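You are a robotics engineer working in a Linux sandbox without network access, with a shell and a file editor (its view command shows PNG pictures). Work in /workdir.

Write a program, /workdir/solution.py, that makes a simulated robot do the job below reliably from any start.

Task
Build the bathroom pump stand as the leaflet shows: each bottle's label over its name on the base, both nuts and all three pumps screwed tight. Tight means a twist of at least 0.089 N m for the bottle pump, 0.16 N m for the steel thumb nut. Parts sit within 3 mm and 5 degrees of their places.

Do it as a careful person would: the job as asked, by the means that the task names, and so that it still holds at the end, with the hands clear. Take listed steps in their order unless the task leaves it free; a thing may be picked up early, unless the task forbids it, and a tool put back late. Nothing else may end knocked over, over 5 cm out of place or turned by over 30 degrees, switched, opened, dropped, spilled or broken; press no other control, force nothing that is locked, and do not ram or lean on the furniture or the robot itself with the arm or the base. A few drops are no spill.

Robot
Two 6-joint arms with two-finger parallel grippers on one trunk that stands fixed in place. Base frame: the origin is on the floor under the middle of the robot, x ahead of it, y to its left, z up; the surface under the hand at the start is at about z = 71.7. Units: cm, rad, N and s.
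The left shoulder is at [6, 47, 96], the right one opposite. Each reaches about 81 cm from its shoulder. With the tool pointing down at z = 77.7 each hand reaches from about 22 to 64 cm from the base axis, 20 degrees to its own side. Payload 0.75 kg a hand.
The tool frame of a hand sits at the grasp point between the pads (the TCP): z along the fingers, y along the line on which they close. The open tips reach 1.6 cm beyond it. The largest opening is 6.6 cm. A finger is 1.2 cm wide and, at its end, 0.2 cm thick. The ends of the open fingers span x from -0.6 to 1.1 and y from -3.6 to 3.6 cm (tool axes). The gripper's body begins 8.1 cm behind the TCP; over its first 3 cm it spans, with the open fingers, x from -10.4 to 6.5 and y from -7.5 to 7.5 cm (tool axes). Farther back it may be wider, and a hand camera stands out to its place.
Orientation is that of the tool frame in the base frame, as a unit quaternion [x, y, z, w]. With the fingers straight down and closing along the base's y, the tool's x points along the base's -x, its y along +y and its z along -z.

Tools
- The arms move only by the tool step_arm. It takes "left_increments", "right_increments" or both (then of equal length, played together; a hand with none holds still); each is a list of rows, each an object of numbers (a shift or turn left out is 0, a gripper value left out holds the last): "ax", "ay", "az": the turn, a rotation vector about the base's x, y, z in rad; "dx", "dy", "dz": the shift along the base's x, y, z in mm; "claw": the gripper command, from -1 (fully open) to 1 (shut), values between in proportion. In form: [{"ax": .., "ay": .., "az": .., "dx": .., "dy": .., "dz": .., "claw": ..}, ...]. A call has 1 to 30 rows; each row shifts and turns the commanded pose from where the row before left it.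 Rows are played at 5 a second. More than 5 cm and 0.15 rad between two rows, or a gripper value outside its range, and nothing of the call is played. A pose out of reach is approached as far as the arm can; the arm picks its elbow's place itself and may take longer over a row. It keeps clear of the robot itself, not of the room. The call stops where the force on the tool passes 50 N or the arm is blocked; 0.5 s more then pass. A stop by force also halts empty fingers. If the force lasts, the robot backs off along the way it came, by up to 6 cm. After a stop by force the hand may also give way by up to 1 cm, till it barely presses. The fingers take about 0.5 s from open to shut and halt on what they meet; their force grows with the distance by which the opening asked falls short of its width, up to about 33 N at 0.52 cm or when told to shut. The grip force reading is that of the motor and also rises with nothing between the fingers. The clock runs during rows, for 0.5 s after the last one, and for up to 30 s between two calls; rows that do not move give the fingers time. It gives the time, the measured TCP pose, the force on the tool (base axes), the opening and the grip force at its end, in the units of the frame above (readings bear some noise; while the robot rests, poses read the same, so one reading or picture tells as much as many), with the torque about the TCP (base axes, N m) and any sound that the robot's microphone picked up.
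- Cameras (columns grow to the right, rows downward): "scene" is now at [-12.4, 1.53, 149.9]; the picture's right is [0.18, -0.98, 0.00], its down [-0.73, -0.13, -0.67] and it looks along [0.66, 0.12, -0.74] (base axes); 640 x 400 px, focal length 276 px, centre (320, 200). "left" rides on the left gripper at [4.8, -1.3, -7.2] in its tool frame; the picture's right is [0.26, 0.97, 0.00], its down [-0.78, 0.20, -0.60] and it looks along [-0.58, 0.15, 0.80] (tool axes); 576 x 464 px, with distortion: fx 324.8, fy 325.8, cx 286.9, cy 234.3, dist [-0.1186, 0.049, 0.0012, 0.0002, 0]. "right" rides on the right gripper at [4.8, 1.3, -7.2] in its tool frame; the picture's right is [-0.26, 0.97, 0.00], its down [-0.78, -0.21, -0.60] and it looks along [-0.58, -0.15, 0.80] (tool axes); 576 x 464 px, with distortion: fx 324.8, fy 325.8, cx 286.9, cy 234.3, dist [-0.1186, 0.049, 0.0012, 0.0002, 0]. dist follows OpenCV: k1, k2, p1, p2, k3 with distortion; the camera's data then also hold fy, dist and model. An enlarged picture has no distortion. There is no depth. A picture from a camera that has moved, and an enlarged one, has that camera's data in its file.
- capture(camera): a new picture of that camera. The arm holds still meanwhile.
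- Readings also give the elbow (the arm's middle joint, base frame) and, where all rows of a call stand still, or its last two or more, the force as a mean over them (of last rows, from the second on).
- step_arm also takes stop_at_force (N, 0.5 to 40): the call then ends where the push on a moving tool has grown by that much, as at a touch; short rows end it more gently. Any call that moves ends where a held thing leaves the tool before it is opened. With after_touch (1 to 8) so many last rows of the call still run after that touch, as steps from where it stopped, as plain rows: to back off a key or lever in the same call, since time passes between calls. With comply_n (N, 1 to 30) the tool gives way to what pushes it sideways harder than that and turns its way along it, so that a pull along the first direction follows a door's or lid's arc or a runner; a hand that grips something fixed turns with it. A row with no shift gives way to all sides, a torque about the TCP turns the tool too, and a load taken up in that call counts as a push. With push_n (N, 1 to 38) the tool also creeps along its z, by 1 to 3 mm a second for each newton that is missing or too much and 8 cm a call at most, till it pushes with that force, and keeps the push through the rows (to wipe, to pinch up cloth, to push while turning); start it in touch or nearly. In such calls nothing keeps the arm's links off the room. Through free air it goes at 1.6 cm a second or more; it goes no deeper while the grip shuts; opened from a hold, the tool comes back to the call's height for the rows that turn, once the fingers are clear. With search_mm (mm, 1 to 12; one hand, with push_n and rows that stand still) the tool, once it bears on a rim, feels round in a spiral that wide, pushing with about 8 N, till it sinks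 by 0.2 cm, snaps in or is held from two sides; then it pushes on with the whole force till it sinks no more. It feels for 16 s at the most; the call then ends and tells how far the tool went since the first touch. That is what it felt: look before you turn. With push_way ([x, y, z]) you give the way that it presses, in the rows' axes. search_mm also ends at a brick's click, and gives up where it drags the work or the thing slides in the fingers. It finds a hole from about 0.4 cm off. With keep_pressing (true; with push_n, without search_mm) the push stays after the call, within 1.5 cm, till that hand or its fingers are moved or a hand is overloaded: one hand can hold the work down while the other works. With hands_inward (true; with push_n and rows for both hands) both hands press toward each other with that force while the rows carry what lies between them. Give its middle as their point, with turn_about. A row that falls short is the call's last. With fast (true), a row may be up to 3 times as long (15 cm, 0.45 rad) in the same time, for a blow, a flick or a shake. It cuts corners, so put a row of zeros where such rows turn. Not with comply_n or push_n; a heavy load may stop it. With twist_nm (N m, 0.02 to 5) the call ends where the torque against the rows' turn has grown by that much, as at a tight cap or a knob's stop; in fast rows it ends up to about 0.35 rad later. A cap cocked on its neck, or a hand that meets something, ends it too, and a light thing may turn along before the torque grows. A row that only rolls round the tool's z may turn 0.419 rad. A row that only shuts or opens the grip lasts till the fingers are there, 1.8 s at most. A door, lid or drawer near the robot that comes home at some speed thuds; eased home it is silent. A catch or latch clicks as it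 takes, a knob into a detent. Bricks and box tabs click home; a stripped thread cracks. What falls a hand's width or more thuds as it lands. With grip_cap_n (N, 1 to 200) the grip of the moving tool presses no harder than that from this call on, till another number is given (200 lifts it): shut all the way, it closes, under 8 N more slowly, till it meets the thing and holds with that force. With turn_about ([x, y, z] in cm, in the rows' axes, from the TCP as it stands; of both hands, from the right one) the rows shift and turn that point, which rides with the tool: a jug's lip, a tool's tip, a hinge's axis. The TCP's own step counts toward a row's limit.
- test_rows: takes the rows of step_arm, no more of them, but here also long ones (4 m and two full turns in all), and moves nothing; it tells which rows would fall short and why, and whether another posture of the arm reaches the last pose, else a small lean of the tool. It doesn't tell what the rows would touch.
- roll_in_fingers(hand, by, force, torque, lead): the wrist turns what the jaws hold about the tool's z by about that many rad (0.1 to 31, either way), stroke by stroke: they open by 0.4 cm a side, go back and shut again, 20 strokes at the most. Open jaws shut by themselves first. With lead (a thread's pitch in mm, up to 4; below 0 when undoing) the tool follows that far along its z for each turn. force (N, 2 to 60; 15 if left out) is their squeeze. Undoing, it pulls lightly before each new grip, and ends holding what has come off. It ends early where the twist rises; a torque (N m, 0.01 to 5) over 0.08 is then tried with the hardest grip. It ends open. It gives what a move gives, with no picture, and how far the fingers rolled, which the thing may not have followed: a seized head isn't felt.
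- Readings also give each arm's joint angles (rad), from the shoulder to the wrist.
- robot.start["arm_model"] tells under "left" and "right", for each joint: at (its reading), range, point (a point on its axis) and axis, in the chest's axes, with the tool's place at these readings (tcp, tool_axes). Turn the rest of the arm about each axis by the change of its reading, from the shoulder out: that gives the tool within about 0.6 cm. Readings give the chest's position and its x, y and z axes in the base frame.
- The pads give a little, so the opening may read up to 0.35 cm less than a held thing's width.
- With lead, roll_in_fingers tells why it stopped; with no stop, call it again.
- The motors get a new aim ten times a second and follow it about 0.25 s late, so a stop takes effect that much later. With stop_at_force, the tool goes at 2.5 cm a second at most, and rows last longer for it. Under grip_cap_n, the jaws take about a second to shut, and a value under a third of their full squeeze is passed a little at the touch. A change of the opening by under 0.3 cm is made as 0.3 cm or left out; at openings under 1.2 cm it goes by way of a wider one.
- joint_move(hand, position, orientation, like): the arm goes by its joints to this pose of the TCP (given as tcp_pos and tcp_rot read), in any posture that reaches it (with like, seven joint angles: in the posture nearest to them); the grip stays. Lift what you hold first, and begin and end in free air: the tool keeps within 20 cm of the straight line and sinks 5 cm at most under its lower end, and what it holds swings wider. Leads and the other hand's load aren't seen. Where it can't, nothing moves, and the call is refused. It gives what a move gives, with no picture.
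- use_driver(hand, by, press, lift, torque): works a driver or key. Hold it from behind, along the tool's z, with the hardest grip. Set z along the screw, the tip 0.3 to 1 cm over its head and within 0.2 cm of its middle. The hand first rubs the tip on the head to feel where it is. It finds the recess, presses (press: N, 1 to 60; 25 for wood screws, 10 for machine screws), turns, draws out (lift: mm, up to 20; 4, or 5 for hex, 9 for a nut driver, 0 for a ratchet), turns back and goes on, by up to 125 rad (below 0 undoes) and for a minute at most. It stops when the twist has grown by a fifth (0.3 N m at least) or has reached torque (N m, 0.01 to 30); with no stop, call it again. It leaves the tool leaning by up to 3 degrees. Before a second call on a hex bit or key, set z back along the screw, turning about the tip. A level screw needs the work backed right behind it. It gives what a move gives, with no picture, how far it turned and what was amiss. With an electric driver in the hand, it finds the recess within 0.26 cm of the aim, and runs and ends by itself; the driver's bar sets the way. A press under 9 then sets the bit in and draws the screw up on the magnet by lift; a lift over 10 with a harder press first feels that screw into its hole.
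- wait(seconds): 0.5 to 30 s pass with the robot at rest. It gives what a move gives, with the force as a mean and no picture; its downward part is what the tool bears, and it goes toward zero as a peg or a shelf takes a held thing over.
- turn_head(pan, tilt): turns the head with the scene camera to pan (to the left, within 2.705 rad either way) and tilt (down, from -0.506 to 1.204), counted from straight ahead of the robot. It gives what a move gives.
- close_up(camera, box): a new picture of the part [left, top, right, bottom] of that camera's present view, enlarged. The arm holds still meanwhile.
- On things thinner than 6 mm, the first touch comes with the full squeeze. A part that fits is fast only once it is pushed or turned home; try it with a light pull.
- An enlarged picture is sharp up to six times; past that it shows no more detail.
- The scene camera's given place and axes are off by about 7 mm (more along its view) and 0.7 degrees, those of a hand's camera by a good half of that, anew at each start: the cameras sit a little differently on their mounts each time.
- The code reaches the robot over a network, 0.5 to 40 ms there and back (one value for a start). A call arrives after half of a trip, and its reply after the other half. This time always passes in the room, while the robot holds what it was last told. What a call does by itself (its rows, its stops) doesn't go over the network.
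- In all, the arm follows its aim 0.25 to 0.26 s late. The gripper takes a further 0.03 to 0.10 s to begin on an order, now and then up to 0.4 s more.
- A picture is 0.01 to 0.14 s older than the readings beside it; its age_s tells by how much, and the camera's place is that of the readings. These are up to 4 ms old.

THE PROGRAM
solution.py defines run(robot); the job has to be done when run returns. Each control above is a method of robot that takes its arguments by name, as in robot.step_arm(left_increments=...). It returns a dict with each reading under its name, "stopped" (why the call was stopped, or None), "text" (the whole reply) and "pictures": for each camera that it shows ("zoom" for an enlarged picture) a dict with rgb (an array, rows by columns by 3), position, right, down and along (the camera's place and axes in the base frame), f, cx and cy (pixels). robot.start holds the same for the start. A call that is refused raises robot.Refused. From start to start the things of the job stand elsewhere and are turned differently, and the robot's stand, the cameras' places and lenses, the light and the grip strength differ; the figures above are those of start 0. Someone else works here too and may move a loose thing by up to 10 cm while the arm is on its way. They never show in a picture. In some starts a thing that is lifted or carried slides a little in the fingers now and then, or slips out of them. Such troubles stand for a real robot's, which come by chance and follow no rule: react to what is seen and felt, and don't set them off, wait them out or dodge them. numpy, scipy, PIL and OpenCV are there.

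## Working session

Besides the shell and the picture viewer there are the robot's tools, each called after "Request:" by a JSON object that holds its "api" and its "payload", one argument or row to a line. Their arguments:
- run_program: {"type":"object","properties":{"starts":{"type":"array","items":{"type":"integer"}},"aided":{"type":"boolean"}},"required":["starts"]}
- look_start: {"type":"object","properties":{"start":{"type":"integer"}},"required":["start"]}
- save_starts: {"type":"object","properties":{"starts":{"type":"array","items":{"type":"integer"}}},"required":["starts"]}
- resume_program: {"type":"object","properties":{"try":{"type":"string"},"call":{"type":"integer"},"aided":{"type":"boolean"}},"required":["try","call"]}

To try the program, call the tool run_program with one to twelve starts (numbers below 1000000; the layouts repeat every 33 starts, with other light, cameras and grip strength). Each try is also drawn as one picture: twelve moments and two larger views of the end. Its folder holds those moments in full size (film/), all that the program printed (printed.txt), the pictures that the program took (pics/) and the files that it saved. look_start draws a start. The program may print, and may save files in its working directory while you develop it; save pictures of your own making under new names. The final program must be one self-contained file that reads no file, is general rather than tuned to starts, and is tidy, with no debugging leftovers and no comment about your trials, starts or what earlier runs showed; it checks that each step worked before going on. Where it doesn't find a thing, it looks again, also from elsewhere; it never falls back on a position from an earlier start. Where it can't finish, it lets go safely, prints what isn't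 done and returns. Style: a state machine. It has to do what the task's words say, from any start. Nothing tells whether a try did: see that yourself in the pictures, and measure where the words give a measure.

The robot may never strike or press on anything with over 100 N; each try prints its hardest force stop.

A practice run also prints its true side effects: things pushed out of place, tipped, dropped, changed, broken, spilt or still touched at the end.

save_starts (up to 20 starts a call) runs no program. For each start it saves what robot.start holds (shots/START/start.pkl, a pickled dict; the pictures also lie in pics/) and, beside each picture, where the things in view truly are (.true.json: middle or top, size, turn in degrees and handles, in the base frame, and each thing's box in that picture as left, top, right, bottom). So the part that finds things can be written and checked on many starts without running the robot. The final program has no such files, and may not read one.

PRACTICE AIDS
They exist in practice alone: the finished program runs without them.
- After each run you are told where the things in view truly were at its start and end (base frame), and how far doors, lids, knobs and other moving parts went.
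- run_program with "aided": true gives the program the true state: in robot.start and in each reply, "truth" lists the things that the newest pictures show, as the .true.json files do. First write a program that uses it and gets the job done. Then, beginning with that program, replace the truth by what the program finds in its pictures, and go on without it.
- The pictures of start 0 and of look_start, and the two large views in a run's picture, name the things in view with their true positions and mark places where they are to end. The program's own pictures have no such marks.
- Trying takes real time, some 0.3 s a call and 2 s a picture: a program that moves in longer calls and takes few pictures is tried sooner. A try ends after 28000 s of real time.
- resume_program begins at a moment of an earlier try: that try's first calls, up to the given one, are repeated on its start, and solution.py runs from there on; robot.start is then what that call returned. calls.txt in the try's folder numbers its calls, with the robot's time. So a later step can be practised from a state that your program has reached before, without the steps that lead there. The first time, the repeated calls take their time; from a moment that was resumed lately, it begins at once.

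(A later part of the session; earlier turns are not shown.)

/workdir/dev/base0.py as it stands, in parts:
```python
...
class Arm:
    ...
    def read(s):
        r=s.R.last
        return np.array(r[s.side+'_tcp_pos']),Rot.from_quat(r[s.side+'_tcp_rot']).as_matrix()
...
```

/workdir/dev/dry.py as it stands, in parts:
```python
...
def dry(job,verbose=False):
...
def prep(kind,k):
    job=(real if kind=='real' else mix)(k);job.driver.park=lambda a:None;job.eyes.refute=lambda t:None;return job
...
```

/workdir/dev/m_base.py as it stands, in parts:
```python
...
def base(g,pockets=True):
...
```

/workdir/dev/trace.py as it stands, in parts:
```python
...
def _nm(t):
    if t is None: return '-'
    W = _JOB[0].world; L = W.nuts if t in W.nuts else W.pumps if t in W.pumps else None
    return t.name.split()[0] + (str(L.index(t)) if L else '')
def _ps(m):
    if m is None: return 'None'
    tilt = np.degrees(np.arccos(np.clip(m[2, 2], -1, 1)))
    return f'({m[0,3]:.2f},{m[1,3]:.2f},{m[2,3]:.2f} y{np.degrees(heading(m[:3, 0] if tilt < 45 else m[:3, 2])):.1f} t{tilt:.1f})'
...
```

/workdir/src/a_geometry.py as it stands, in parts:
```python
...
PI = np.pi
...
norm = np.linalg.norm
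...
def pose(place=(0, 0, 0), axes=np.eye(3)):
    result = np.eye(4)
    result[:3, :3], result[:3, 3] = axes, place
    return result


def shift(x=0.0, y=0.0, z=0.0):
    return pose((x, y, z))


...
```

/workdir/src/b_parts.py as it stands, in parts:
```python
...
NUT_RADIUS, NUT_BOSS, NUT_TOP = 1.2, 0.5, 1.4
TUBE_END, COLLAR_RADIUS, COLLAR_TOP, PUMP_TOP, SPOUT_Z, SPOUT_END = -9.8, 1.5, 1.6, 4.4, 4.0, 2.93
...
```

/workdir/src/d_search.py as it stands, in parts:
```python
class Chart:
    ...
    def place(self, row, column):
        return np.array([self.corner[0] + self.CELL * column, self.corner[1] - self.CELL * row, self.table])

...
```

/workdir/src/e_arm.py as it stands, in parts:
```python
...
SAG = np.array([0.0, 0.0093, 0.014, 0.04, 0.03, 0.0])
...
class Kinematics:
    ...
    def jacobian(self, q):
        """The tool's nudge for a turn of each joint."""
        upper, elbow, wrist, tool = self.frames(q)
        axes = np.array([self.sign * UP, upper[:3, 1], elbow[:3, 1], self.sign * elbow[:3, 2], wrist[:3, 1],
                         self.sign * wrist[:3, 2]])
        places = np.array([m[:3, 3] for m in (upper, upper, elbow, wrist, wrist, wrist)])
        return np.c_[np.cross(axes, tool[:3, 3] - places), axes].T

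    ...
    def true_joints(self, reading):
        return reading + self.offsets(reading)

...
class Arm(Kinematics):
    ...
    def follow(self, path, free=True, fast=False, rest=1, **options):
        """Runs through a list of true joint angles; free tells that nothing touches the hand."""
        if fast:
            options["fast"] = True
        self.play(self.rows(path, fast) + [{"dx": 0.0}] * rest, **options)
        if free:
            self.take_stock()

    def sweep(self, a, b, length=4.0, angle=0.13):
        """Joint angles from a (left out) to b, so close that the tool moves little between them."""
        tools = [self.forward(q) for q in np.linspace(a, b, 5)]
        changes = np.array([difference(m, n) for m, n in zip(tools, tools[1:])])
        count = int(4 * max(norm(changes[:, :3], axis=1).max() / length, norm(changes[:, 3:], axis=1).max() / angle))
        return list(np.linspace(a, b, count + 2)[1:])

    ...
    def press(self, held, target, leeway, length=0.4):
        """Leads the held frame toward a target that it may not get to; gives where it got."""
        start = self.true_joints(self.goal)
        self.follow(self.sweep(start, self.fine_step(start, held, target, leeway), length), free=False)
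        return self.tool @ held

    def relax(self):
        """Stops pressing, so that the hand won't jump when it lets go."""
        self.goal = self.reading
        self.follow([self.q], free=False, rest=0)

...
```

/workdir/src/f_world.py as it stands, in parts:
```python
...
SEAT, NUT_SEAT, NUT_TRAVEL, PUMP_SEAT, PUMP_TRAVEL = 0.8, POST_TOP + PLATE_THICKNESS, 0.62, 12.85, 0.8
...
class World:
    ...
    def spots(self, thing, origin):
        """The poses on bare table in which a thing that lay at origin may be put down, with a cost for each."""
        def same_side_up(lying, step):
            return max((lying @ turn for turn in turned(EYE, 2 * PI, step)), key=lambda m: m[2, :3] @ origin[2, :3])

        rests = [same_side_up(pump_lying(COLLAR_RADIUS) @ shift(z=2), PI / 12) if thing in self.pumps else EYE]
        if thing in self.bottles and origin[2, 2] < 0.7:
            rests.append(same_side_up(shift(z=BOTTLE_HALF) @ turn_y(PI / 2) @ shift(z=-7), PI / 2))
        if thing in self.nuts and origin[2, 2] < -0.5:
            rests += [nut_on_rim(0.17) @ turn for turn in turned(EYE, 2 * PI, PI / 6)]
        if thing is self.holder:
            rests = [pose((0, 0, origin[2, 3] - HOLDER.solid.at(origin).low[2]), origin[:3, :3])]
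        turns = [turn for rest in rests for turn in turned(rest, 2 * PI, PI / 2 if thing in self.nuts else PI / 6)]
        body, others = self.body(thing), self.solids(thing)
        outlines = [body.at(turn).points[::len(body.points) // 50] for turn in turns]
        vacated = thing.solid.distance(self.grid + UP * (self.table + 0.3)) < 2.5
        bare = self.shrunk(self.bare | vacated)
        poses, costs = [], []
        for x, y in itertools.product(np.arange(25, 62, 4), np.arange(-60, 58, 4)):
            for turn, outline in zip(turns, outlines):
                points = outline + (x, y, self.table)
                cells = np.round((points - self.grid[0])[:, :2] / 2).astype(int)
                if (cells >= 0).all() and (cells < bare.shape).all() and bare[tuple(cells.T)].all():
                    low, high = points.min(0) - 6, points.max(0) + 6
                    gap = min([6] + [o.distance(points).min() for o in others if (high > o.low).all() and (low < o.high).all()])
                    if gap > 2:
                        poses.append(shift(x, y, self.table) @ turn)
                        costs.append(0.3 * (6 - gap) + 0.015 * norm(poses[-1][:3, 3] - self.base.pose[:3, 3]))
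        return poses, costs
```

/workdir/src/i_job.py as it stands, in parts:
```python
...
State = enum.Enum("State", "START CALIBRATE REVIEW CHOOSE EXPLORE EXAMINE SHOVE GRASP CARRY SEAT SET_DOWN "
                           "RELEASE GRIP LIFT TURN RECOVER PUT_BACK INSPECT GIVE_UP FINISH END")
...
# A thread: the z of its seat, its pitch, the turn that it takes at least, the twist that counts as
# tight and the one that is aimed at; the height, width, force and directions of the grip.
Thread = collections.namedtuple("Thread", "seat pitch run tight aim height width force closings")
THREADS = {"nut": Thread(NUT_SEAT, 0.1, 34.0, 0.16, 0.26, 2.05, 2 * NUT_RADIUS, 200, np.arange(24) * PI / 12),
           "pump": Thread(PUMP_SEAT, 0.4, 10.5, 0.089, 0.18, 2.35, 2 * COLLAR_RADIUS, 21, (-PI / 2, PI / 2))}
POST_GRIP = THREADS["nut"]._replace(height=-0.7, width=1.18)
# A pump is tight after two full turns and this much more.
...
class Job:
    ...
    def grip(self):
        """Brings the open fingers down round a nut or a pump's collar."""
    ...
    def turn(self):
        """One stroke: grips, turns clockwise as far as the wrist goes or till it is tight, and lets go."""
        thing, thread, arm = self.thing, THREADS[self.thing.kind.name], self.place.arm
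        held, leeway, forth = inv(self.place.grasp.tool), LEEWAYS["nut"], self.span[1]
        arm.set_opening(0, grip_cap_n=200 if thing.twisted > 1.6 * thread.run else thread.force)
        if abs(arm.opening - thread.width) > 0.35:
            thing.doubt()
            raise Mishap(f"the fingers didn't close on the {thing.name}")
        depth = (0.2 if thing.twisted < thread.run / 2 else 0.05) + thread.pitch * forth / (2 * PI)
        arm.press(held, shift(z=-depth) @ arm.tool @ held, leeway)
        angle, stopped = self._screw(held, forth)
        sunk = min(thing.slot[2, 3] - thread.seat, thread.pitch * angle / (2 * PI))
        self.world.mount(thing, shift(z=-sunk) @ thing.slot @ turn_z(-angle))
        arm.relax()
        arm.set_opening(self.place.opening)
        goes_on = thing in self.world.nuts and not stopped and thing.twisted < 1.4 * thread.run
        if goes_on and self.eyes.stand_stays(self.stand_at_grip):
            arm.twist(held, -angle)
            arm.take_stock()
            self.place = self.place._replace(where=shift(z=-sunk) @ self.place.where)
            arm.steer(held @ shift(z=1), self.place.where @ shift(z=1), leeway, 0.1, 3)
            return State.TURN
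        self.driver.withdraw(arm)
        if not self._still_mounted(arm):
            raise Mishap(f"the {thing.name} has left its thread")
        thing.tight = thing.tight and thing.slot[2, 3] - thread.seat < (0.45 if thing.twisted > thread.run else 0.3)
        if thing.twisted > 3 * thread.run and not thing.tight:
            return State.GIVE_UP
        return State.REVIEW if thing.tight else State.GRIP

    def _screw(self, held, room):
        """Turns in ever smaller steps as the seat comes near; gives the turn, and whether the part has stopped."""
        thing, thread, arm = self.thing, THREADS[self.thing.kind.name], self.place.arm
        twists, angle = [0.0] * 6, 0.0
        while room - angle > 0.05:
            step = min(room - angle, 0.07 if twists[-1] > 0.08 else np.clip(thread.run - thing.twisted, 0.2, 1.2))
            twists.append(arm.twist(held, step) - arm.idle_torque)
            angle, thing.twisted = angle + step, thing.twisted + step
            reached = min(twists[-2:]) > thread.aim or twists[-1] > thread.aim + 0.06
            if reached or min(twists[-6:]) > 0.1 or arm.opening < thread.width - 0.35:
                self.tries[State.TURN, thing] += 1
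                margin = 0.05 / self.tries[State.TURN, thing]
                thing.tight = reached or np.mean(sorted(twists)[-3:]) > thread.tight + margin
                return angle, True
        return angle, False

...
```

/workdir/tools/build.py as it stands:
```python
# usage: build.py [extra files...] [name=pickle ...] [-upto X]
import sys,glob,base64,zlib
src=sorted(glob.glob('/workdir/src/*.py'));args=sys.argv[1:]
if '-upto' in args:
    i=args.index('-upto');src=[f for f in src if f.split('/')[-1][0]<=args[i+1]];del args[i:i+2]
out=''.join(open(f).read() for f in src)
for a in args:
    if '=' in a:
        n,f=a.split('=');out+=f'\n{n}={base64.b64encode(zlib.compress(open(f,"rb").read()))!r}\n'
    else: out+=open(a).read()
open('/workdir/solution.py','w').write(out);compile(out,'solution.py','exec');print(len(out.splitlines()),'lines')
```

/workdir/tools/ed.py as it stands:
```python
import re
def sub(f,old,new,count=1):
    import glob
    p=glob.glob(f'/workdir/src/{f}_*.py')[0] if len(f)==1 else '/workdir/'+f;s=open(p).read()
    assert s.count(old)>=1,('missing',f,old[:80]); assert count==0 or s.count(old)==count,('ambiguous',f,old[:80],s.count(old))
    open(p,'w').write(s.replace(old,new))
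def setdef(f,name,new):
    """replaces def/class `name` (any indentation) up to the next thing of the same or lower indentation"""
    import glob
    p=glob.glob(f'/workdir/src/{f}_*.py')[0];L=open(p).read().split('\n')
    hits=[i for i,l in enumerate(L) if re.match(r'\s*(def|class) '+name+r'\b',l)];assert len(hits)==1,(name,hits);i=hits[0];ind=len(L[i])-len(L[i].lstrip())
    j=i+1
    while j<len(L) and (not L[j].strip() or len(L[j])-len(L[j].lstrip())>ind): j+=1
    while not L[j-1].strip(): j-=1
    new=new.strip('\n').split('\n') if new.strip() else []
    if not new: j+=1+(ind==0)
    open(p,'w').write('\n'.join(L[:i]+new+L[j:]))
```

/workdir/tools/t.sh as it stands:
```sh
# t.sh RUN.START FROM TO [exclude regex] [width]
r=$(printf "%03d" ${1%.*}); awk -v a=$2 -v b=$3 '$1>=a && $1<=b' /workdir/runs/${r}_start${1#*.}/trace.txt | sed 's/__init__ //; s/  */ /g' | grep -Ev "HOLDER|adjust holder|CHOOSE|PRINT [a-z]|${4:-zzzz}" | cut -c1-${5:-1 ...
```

```bash
cd /workdir && cat > /tmp/e.py <<'E'
exec(open('/workdir/tools/ed.py').read())
sub('i','''        arm.press(held, shift(z=-depth) @ arm.tool @ held, leeway)
''','''        if thing.twisted > thread.run:
            # Bearing down keeps the stand from turning along.
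            depth += 0.8 * min(self.tries[State.TURN, thing], 2)
        arm.press(held, shift(z=-depth) @ arm.tool @ held, leeway)
''')
E
python3 /tmp/e.py; sh tools/t.sh 44.74 355 410 'fit<|twist 0.20 torque 0.[01]' 100; python3 tools/tq.py 44 74; cat tools/snap.py; cat /tmp/dry/a.txt
```

```text
 357 436 twist -5.60 torque -0.15 z85.85 
 359 437 steer 2 steps, miss d[0.01 -0.04 -0.07|-0.5 0.9 -1.0] 
 359 437 TURN nut0
 360 438 set_opening left 0.0 -> 2.38 grip32.0 
 361 439 press miss d[0.00 0.00 0.14|0.0 0.0 0.0] F[-2.4, 1.1, 4.2] 
 362 441 twist 1.20 torque 0.18 z85.44 
 363 442 twist 1.20 torque 0.07 z85.40 
 364 443 twist 1.20 torque 0.07 z85.37 
 365 444 twist 1.20 torque 0.15 z85.37 
 366 445 twist 0.80 torque 0.14 z85.34 
 366 445 screw 5.60 False total 33.6 tight False idle 0.138 
 369 450 twist -5.60 torque -0.15 z85.14 
 370 451 steer 1 steps, miss d[0.04 -0.05 0.07|-1.1 0.1 -0.9] 
 370 451 TURN nut0
 371 452 set_opening left 0.0 -> 2.38 grip32.0 
 372 453 press miss d[0.00 0.01 0.15|-0.1 0.0 -0.0] F[-2.8, 1.0, 0.3] 
 373 453 twist 0.40 torque 0.12 z85.57 
 392 468 twist 0.20 torque 0.28 z85.55 
 393 468 twist 0.07 torque 0.37 z85.56 
 394 469 twist 0.07 torque 0.34 z85.55 
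 395 470 twist 0.07 torque 0.37 z85.55 
 396 470 twist 0.07 torque 0.36 z85.55 
 397 471 twist 0.07 torque 0.32 z85.55 
 397 471 screw 4.55 True total 38.2 tight True idle 0.138 
 402 475 see_stand (41.91,18.98,72.93 y-119.4 t0.0) ERR[ 0.11 -0.22 0.03] y-119 t0 drift[ 0.06 0.01 
 402 475 fit_mounted nut0 (-11.53,-0.02,12.52 y-25.8 t0.2) TRUE z12.6 y175 t0 
 402 475 REVIEW nut0
 408 475 find leaflet(72,-5) holder(48,-34) base(42,19) nut1(57,-14) pump0(33,-6) pump1(56,-20) pump
 408 475 find leaflet(72,-5) holder(48,-34) base(42,19) nut1(57,-14) pump0(33,-6) pump1(56,-20) pump
 408 475 route nut1 r w2.4 t20 o1.4 c0.9 @57,-14 -> r w2.4 t20 o2.2 c0.5 slot12 
 408 475 GRASP nut1
74 397 nut0 38.2 T grip32.0 i0.14 base-13 slipnan | -2 -1 2 14 23 20 23 22 18
74 542 nut1 37.9 T grip31.7 i0.11 base-1 slipnan | -1 2 -3 -1 -2 1 4 27 40
74 681 pump0 12.7 T grip19.2 i0.12 base0 slip1 | 32
74 870 pump1 12.7 T grip19.2 i0.11 base-2 slip2 | 11 13 27
74 1108 pump2 12.6 T grip18.7 i0.11 base-1 slip1 | 12 14 18 28
# snap.py RUN.START CALL [STATE] -> dev/snap.pkl, prints the call to resume from
import sys,pickle
r,s=sys.argv[1].split('.');S=pickle.load(open('/workdir/runs/%03d_start%s/snaps.pkl'%(int(r),s),'rb'))
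x=[x for x in S if x[0]<=int(sys.argv[2]) and (len(sys.argv)<4 or x[1]==sys.argv[3])][-1];pickle.dump(x,open('/workdir/dev/snap.pkl','wb'));print(x[0],x[1],len(x[2]))
100 ok  moves 1111111112 4s
101 ok  moves 1111111112 5s
```

```bash
cd /workdir && python3 tools/snap.py 44.74 370 TURN; cat > dev/stop.py <<'E'
def STOP(job,name,rec): return name=='REVIEW'
def PATCH(job):
    job.stand_at_grip=job.eyes.stand_seen; job.tries[State.TURN,job.thing]=1; job.thing.twisted=34.1
E
python3 tools/build.py SNAP=dev/snap.pkl dev/stop.py dev/trace.py
```

```text
370 TURN 156088
3096 lines
```

Request:
{"api": "resume_program", "payload": {
  "try": "044_start74",
  "call": 370,
  "aided": true
}}

```text
start 74: the program ran to its end; ended at 476 s after 33 calls; force stops 0; side effects: none; picture: runs/046_start74/film.png
truly, at the start (base frame, cm): pump stand base middle [44.1, 18.6, 79.8], turned -105.0 degrees; square shampoo bottle middle [71.8, 33.3, 79.5], turned 91.0 degrees; square conditioner bottle middle [57.6, 56.0, 79.5], turned -135.0 degrees; square body wash bottle middle [58.2, 31.7, 79.5], turned 47.0 degrees; collar plate middle [52.6, -2.6, 74.7], turned -96.0 degrees; bottle pump middle [31.0, -4.6, 74.3], turned 79.0 degrees; bottle pump middle [51.4, -49.4, 74.3], turned -33.0 degrees; bottle pump middle [58.1, -18.1, 74.3], turned -43.0 degrees; steel thumb nut middle [57.1, -13.6, 73.5], turned -94.0 degrees; steel thumb nut middle [26.4, -0.8, 73.5], turned -178.0 degrees; wooden plate rest middle [52.6, -2.6, 73.6], turned -96.0 degrees
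truly, at the end (base frame, cm): pump stand base middle [42.3, 19.1, 79.8], turned -118.0 degrees; square shampoo bottle middle [45.1, 24.7, 80.3], turned -118.0 degrees; square conditioner bottle middle [42.4, 19.2, 80.3], turned -118.0 degrees; square body wash bottle middle [39.4, 13.7, 80.3], turned -118.0 degrees; collar plate middle [42.4, 19.2, 85.1], turned -118.0 degrees; bottle pump middle [31.0, -4.6, 74.3], turned 79.0 degrees; bottle pump middle [51.4, -49.4, 74.3], turned -33.0 degrees; bottle pump middle [58.1, -18.1, 74.3], turned -43.0 degrees; steel thumb nut middle [57.1, -13.6, 73.5], turned -94.0 degrees; steel thumb nut middle [47.7, 29.3, 86.1], turned 57.0 degrees; wooden plate rest middle [52.6, -2.6, 73.6], turned -97.0 degrees; pump stand leaflet middle [72.8, -4.9, 86.1], turned -96.0 degrees
calls 403 clock 476 cpu 1 mishaps 0 HALT
```

```bash
cd /workdir; cut -c1-130 runs/046_start74/trace.txt | grep -v "fit<"; cat /tmp/dry/a.txt
```

```text
 370    451 TURN nut0
 371    452  set_opening left 0.0 -> 2.38 grip32.0 
 372    453  press miss d[0.23 -0.05 0.93|-0.3 -0.4 0.0] F[-8.9, 3.0, 13.0] 
 373    454  twist 0.20 torque 0.10 z85.53 
 374    455  twist 0.20 torque 0.18 z85.52 
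 375    455  twist 0.20 torque 0.10 z85.51 
 376    456  twist 0.20 torque 0.17 z85.49 
 377    457  twist 0.20 torque 0.13 z85.48 
 378    458  twist 0.20 torque 0.20 z85.48 
 379    458  twist 0.20 torque 0.15 z85.45 
 380    459  twist 0.20 torque 0.16 z85.46 
 381    460  twist 0.20 torque 0.14 z85.45 
 382    461  twist 0.20 torque 0.12 z85.45 
 383    461  twist 0.20 torque 0.12 z85.45 
 384    462  twist 0.20 torque 0.11 z85.43 
 385    463  twist 0.20 torque 0.07 z85.42 
 386    464  twist 0.20 torque 0.08 z85.41 
 387    464  twist 0.20 torque 0.09 z85.39 
 388    465  twist 0.20 torque 0.09 z85.39 
 389    466  twist 0.20 torque 0.22 z85.38 
 390    466  twist 0.20 torque 0.10 z85.37 
 391    467  twist 0.20 torque 0.18 z85.36 
 392    468  twist 0.20 torque 0.22 z85.39 
 393    468  twist 0.20 torque 0.31 z85.38 
 394    469  twist 0.07 torque 0.37 z85.36 
 395    470  twist 0.07 torque 0.30 z85.36 
 396    471  twist 0.07 torque 0.37 z85.34 
 397    471  twist 0.07 torque 0.40 z85.36 
 398    472  twist 0.07 torque 0.49 z85.34 
 398    472  screw 4.55 True total 38.7 tight True idle 0.138 
 403    476  see_stand (42.39,18.93,72.92 y-117.9 t0.0) ERR[ 0.09 -0.17  0.02] y-118 t0 drift[ 0.04  0.02 -0.01] 0.03 
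 403    476  fit_mounted nut0 (-11.54,-0.01,12.51 y-25.8 t0.6) TRUE z12.6 y175 t0 
 403    476 HALT
100 ok  moves 1111111112 4s
101 ok  moves 1111111112 5s
102 ok  moves 1111112222 26s
103 ok  moves 1111112110 11s
104 ok  moves 1111111210 17s
105 ok  moves 1221111210 12s
106 ok  moves 1111112210 14s
107 ok  moves 1111211210 10s
108 ok  moves 1111122210 16s
109 ok  moves 1111212120 22s
110 ok  moves 1111112110 12s
111 ok  moves 1111111212 13s
112 ok plate-end short1.2  moves 1111111110 3s
113 ok  moves 1111121220 28s
114 ok  moves 1111111120 14s
115 ok  moves 1111111120 11s
116 ok plate-end  moves 1111111232 22s
117 ok  moves 1111122220 27s
118 ok  moves 1111111122 31s
119 ok short0.9  moves 1111211220 25s
120 ok  moves 1111111212 21s
121 ok  moves 1121211112 9s
122 STUCK pump2(69.20,-38.87,73.95 y-120.5 t89.9) m0 ({'ok': 16, 'empty': 2, 'f:table': 4}, (0.11, 'f', 'table')) B(34.16,9.41,72.55 y70.9 t0.0) moves 1111211101 53s
123 ok  moves 1111111130 21s
124 ok  moves 1111111110 29s
125 ok short0.5  moves 1111112120 32s
126 ok  moves 1211111220 19s
```

```bash
cd /workdir && cat > /tmp/e.py <<'E'
exec(open('/workdir/tools/ed.py').read())
sub('i','''        if thing.twisted > thread.run:
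            # Bearing down keeps the stand from turning along.
            depth += 0.8 * min(self.tries[State.TURN, thing], 2)
        arm.press(held, shift(z=-depth) @ arm.tool @ held, leeway)
''','''        arm.press(held, shift(z=-depth) @ arm.tool @ held, leeway)
        if thing.twisted > thread.run and self.tries[State.TURN, thing]:
            arm.bear_down(1.0)
''')
sub('e','''    def relax(self):''','''    def bear_down(self, depth):
        """Presses straight down, by leading each joint as far as it would give way to such a force."""
        start = self.true_joints(self.goal)
        rise = self.jacobian(start)[2]
        self.follow(self.sweep(start, start - depth * SAG * rise / (SAG @ rise ** 2), 0.4), free=False)

    def relax(self):''')
E
python3 /tmp/e.py; python3 tools/build.py SNAP=dev/snap.pkl dev/stop.py dev/trace.py
```

```text
3101 lines
```

Request:
{"api": "resume_program", "payload": {
  "try": "044_start74",
  "call": 370,
  "aided": true
}}

```text
start 74: the program ran to its end; ended at 474 s after 31 calls; force stops 0; side effects: none; picture: runs/047_start74/film.png
truly, at the start (base frame, cm): pump stand base middle [44.1, 18.6, 79.8], turned -105.0 degrees; square shampoo bottle middle [71.8, 33.3, 79.5], turned 91.0 degrees; square conditioner bottle middle [57.6, 56.0, 79.5], turned -135.0 degrees; square body wash bottle middle [58.2, 31.7, 79.5], turned 47.0 degrees; collar plate middle [52.6, -2.6, 74.7], turned -96.0 degrees; bottle pump middle [31.0, -4.6, 74.3], turned 79.0 degrees; bottle pump middle [51.4, -49.4, 74.3], turned -33.0 degrees; bottle pump middle [58.1, -18.1, 74.3], turned -43.0 degrees; steel thumb nut middle [57.1, -13.6, 73.5], turned -94.0 degrees; steel thumb nut middle [26.4, -0.8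, 73.5], turned -178.0 degrees; wooden plate rest middle [52.6, -2.6, 73.6], turned -96.0 degrees
truly, at the end (base frame, cm): pump stand base middle [44.3, 18.7, 79.8], turned -106.0 degrees; square shampoo bottle middle [45.9, 24.6, 80.3], turned -106.0 degrees; square conditioner bottle middle [44.3, 18.7, 80.3], turned -106.0 degrees; square body wash bottle middle [42.6, 12.8, 80.3], turned -106.0 degrees; collar plate middle [44.4, 18.7, 85.1], turned -106.0 degrees; bottle pump middle [31.0, -4.6, 74.3], turned 79.0 degrees; bottle pump middle [51.4, -49.4, 74.3], turned -33.0 degrees; bottle pump middle [58.1, -18.1, 74.3], turned -43.0 degrees; steel thumb nut middle [57.1, -13.6, 73.5], turned -94.0 degrees; steel thumb nut middle [47.5, 29.7, 86.1], turned 69.0 degrees; wooden plate rest middle [52.6, -2.6, 73.6], turned -97.0 degrees; pump stand leaflet middle [72.8, -4.9, 86.1], turned -96.0 degrees
calls 401 clock 474 cpu 0 mishaps 0 HALT
```

```bash
cd /workdir; cut -c1-130 runs/047_start74/trace.txt | grep -v "fit<"
```

```text
 370    451 TURN nut0
 371    452  set_opening left 0.0 -> 2.38 grip32.0 
 372    453  press miss d[0.00 0.01 0.15|-0.1 0.0 -0.0] F[-3.5, 0.8, 0.4] 
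 374    455  twist 0.20 torque 0.10 z85.54 
 375    456  twist 0.20 torque 0.10 z85.53 
 376    456  twist 0.20 torque 0.10 z85.52 
 377    457  twist 0.20 torque 0.17 z85.50 
 378    458  twist 0.20 torque 0.13 z85.50 
 379    459  twist 0.20 torque 0.14 z85.50 
 380    459  twist 0.20 torque 0.14 z85.48 
 381    460  twist 0.20 torque 0.08 z85.49 
 382    461  twist 0.20 torque 0.18 z85.47 
 383    462  twist 0.20 torque 0.14 z85.46 
 384    462  twist 0.20 torque 0.10 z85.43 
 385    463  twist 0.20 torque 0.09 z85.43 
 386    464  twist 0.20 torque 0.11 z85.42 
 387    464  twist 0.20 torque 0.12 z85.42 
 388    465  twist 0.20 torque 0.10 z85.42 
 389    466  twist 0.20 torque 0.17 z85.41 
 390    467  twist 0.20 torque 0.10 z85.40 
 391    467  twist 0.20 torque 0.13 z85.39 
 392    468  twist 0.20 torque 0.07 z85.37 
 393    469  twist 0.20 torque 0.15 z85.37 
 394    469  twist 0.20 torque 0.28 z85.37 
 395    470  twist 0.07 torque 0.40 z85.37 
 396    471  twist 0.07 torque 0.46 z85.37 
 396    471  screw 4.34 True total 38.4 tight True idle 0.138 
 401    474  see_stand (44.35,18.41,72.92 y-106.4 t0.0) ERR[ 0.05 -0.29  0.02] y-106 t0 drift[ 0.04 -0.02 -0.01] 0.09 
 401    474  fit_mounted nut0 (-11.53,0.00,12.50 y-13.8 t0.4) TRUE z12.6 y175 t0 
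 401    474 HALT
```

```bash
cd /workdir && cat > /tmp/e.py <<'E'
exec(open('/workdir/tools/ed.py').read())
sub('i','''        if thing.twisted > thread.run and self.tries[State.TURN, thing]:
            arm.bear_down(1.0)
''','')
sub('i','''        """Turns in ever smaller steps as the seat comes near; gives the turn, and whether the part has stopped."""
        thing, thread, arm = self.thing, THREADS[self.thing.kind.name], self.place.arm
        twists, angle = [0.0] * 6, 0.0
        while room - angle > 0.05:
''','''        """Turns in ever smaller steps as the seat comes near; gives the turn, and whether the part has stopped."""
        thing, thread, arm = self.thing, THREADS[self.thing.kind.name], self.place.arm
        twists, angle, bearing = [0.0] * 6, 0.0, False
        while room - angle > 0.05:
            if thing.twisted > thread.run + 1 and not bearing:
                arm.bear_down(thread.bearing)
                bearing = True
''')
sub('i','''# tight and the one that is aimed at; the height, width, force and directions of the grip.
Thread = collections.namedtuple("Thread", "seat pitch run tight aim height width force closings")
THREADS = {"nut": Thread(NUT_SEAT, 0.1, 34.0, 0.16, 0.26, 2.05, 2 * NUT_RADIUS, 200, np.arange(24) * PI / 12),
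           "pump": Thread(PUMP_SEAT, 0.4, 10.5, 0.089, 0.18, 2.35, 2 * COLLAR_RADIUS, 21, (-PI / 2, PI / 2))}
''','''# tight and the one that is aimed at, and how far the hand bears down so that the stand doesn't turn
# along; the height, width, force and directions of the grip.
Thread = collections.namedtuple("Thread", "seat pitch run tight aim bearing height width force closings")
THREADS = {"nut": Thread(NUT_SEAT, 0.1, 34.0, 0.16, 0.26, 0.9, 2.05, 2 * NUT_RADIUS, 200, np.arange(24) * PI / 12),
           "pump": Thread(PUMP_SEAT, 0.4, 10.5, 0.089, 0.18, 0.5, 2.35, 2 * COLLAR_RADIUS, 21, (-PI / 2, PI / 2))}
''')
E
python3 /tmp/e.py; cat > /tmp/a.py <<'E'
exec(open('/workdir/dev/dry.py').read())
job=prep('mix',122);print(dry(job));print('\n'.join(l[12:150] for l in _OUT if 'CHOOSE' not in l)[-2500:])
for t in job.world.things: print(_nm(t),_ps(t.pose))
E
export OMP_NUM_THREADS=1; python3 /tmp/a.py; cat /tmp/dry/a.txt | tail -n +28
```

```text
("STUCK pump2(69.20,-38.87,73.95 y-120.5 t89.9) m0 ({'ok': 16, 'empty': 2, 'f:table': 4}, (0.11, 'f', 'table'))", [])
oo l w4.6 t0 o2.0 c0.2 @44,29 -> l w4.6 t0 o2.0 c0.2 slot-6 
l w4.6 t0 o2.0 c0.2 @31,38 -> l w4.6 t0 o2.0 c0.2 slot6 
tioner l w4.6 t0 o2.0 c0.2 @49,40 -> l w4.6 t0 o2.0 c0.4 slot0 
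 l w4.8 t0 o1.8 c0.2 @52,14 -> l w4.8 t0 o1.8 c1.4 slot0 
r w2.4 t0 o1.4 c0.7 @45,-22 -> r w2.4 t0 o2.2 c0.2 slot-12 
 l w2.4 t0 o1.4 c0.0 slot-12 [-0.   5.8] for [6.28] 
r w2.4 t0 o2.2 c0.1 @41,-32 -> r w2.4 t0 o2.2 c0.1 @45,-4 
l w2.4 t20 o2.2 c0.4 @45,-4 -> l w2.4 t20 o2.2 c0.4 slot12 
 l w2.4 t0 o1.4 c0.0 slot12 [-0.1  5.6] for [6.28] 
 r w3.0 t42 o2.2 c0.2 @46,-17 -> r w3.0 t45 o2.2 c1.6 slot0 
1 l w3.0 t0 o1.4 c0.0 slot0 [-3.6  2.2] for [ 1.8  -4.48] 
1 l w3.0 t0 o1.4 c0.0 slot0 [-0.4  5.3] for [6.28] 
 r w3.0 t46 o2.2 c0.2 @45,-41 -> r w3.0 t45 o2.2 c1.6 slot-6 
0 l w3.0 t0 o1.4 c0.0 slot-6 [-2.2  3.6] for [ 3.11 -3.17] 
0 l w3.0 t0 o1.4 c0.0 slot-6 [-2.2  3.6] for [6.28] 
 None 
mp2: ['holder'] 
r aside r w5.0 t0 o1.6 c0.4 @61,-32 -> r w5.0 t0 o1.6 c0.3 @41,-12 
 None cpu19
mp2: [] 
 bold None cpu24
mp2: [] 
leaflet (73.25,5.65,73.00 y-89.4 t0.4)
holder (41.00,-12.00,72.59 y27.8 t0.2)
base (34.16,9.41,72.55 y70.9 t0.0)
body (36.21,15.32,73.35 y70.9 t0.0)
conditioner (34.16,9.41,73.35 y70.9 t0.0)
shampoo (32.11,3.51,73.35 y70.9 t0.0)
plate (34.16,9.41,84.55 y70.9 t0.0)
nut0 (37.96,20.37,85.05 y70.9 t0.0)
nut1 (30.36,-1.55,85.05 y70.9 t0.0)
pump0 (32.11,3.51,85.40 y70.9 t0.0)
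pump1 (34.16,9.41,85.40 y70.9 t0.0)
pump2 (69.20,-38.87,73.95 y-120.5 t89.9)
127 ok  moves 1111122222 71s
128 STUCK nut1(20.64,0.41,72.14 y12.1 t0.1) m0 ({'p:deck': 138, 'f:deck': 2, 'p:conditioner bottle': 15, 'p:plate': 18, 'p:shampoo bottle': 5, 'p:body wash bottle': 14}, (-1.97, 'p', 'deck')) B(29.27,3.38,72.20 y-84.0 t0.0) moves 1111100000 9s
129 ok  moves 1111112210 23s
130 ok  moves 1111111120 10s
131 ok  moves 1111111120 10s
132 ok  moves 1111111212 11s
133 ok  moves 1111111220 32s
```

```bash
cd /workdir && cat > /tmp/e.py <<'E'
exec(open('/workdir/tools/ed.py').read())
sub('f','''        poses, costs = [], []
''','''        poses, costs, pull = [], [], -0.03 if thing is self.holder else 0.015
''')
sub('f','0.3 * (6 - gap) + 0.015 * norm','0.3 * (6 - gap) + pull * norm')
E
python3 /tmp/e.py; export OMP_NUM_THREADS=1 OPENBLAS_NUM_THREADS=1; python3 dev/dry.py mix 122; grep -h "route holder aside" runs/04[345]_start*/trace.txt | cut -c13-100;  cat > /tmp/a.py <<'E'
exec(open('/workdir/dev/dry.py').read())
for k in (0,7,18,23,29):
  job=prep('real',k);print(k,dry(job));print('\n'.join(l[:150] for l in _OUT if 'route holder' in l))
E
python3 /tmp/a.py
```

```text
122 ok  moves 1111211122 10s
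 route holder aside r w5.0 t0 o1.6 c1.8 @49,-18 -> r w5.0 t0 o1.6 c0.3 @37,-20 
 route holder aside r w5.0 t0 o1.6 c0.3 @50,-30 -> r w5.0 t0 o1.6 c0.3 @41,-56 
 route holder aside r w5.0 t0 o1.6 c0.4 @54,-31 -> r w5.0 t0 o1.6 c0.3 @33,-16 
 route holder aside r w5.0 t0 o1.6 c0.4 @49,-18 -> r w5.0 t0 o1.6 c0.3 @37,-20 
 route holder aside r w5.0 t0 o1.6 c0.3 @52,-28 -> r w5.0 t0 o1.6 c0.3 @41,-32 
 route holder aside None cpu3
 route holder aside None 
 route holder aside bold r w5.0 t15 o1.6 c0.3 @63,-21 -> r w5.0 t15 o1.6 c0.3 @41,-16 
 route holder aside l w5.0 t60 o1.6 c2.4 @52,-18 -> l w5.0 t60 o1.6 c0.3 @37,44 cpu15
 route holder aside r w5.0 t0 o1.6 c0.3 @51,-17 -> r w5.0 t0 o1.6 c0.3 @37,-40 
 route holder aside r w5.0 t0 o1.6 c0.3 @52,-25 -> r w5.0 t0 o1.6 c0.3 @41,-20 
 route holder aside r w5.0 t0 o1.6 c0.3 @61,-29 -> r w5.0 t0 o1.6 c0.3 @53,-24 
 route holder aside r w5.0 t0 o1.6 c0.3 @53,-24 -> r w5.0 t0 o1.6 c0.3 @45,-56 
 route holder aside None cpu8
 route holder aside r w5.0 t0 o1.6 c0.3 @57,-31 -> r w5.0 t0 o1.6 c0.3 @53,-44 
 route holder aside r w5.0 t1 o1.6 c0.4 @56,-31 -> r w5.0 t1 o1.6 c0.3 @41,-40 
0 ('ok', [])
 route holder aside r w5.0 t0 o1.6 c0.4 @49,-18 -> r w5.0 t0 o1.6 c0.3 @57,-44 
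 route holder r w5.0 t0 o1.6 c0.3 @57,-44 -> r w5.0 t0 o1.6 c0.3 slot27 
7 ('ok', [])
 route holder aside None cpu3
 route holder aside None cpu3
 route holder aside bold r w5.0 t15 o1.6 c0.3 @63,-21 -> r w5.0 t15 o1.6 c0.3 @57,-44 
 route holder r w5.0 t15 o1.6 c0.3 @57,-44 -> r w5.0 t15 o1.6 c0.3 slot-36 
18 ('ok', [])
 route holder aside r w5.0 t0 o1.6 c0.3 @61,-29 -> r w5.0 t0 o1.6 c0.3 @45,-56 
 route holder r w5.0 t0 o1.6 c0.3 @45,-56 -> r w5.0 t0 o1.6 c0.3 slot14 
23 ('ok', [])
 route holder aside None cpu7
 route holder aside r w5.0 t0 o1.6 c0.3 @57,-31 -> r w5.0 t0 o1.6 c0.3 @61,-56 
 route holder r w5.0 t0 o1.6 c0.3 @61,-56 -> r w5.0 t0 o1.6 c0.3 slot-33 
29 ('ok', [])
 route holder aside r w5.0 t1 o1.6 c0.4 @56,-31 -> r w5.0 t1 o1.6 c0.3 @41,-40 
 route holder r w5.0 t1 o1.6 c0.3 @41,-40 -> r w5.0 t1 o1.6 c0.3 slot-24 
```

```bash
cd /workdir && cat > /tmp/e.py <<'E'
exec(open('/workdir/tools/ed.py').read())
sub('f','''        poses, costs, pull = [], [], -0.03 if thing is self.holder else 0.015
''','''        poses, costs, berth = [], [], 38 if thing is self.holder else 0
''')
sub('f','''                        costs.append(0.3 * (6 - gap) + pull * norm(poses[-1][:3, 3] - self.base.pose[:3, 3]))
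''','''                        costs.append(0.3 * (6 - gap) + 0.02 * abs(norm((x, y) - self.base.pose[:2, 3]) - berth))
''')
E
python3 /tmp/e.py; export OMP_NUM_THREADS=1 OPENBLAS_NUM_THREADS=1; python3 dev/dry.py mix 122; python3 /tmp/a.py | grep -v slot; cat /tmp/dry/a.txt | tail -n +35;  python3 tools/build.py dev/trace.py; (nohup python3 dev/dry.py mix $(seq 160 260) > /tmp/dry/b.txt 2>&1 &); (sleep 200; nohup python3 dev/dry.py mix $(seq 261 350) > /tmp/dry/c.txt 2>&1 ) > /dev/null 2>&1 &
```

```text
122 ok  moves 1111211132 16s
0 ('ok', [])
 route holder aside r w5.0 t0 o1.6 c0.4 @49,-18 -> r w5.0 t0 o1.6 c0.3 @37,-32 
7 ('ok', [])
 route holder aside None 
 route holder aside None 
 route holder aside bold r w5.0 t15 o1.6 c0.3 @63,-21 -> r w5.0 t15 o1.6 c0.3 @41,-28 
18 ('ok', [])
 route holder aside r w5.0 t0 o1.6 c0.3 @61,-29 -> r w5.0 t0 o1.6 c0.3 @45,-56 
23 ('ok', [])
 route holder aside None cpu7
 route holder aside r w5.0 t0 o1.6 c0.3 @57,-31 -> r w5.0 t0 o1.6 c0.3 @53,-56 
29 ('ok', [])
 route holder aside r w5.0 t1 o1.6 c0.4 @56,-31 -> r w5.0 t1 o1.6 c0.3 @41,-40 
134 ok  moves 1111111120 17s
135 ok  moves 1111121120 19s
136 ok  moves 1111212120 19s
137 ok plate-end  moves 1111112120 16s
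138 ok  moves 1111121220 16s
139 ok  moves 1111111222 31s
140 ok short1.0  moves 1111111110 4s
141 ok  moves 1111112110 14s
142 STUCK plate(65.05,6.17,74.44 y87.0 t0.0) m0 ({}, (-9,)) B(33.54,3.69,72.96 y-91.5 t0.0) moves 1110000000 1s
143 ok  moves 1111112210 27s
144 ok  moves 1111112220 22s
145 ok  moves 1111212120 14s
146 ok  moves 1111111220 13s
147 ok  moves 1111121120 11s
148 ok  moves 1111121320 28s
149 ok  moves 1211121220 28s
3098 lines
```

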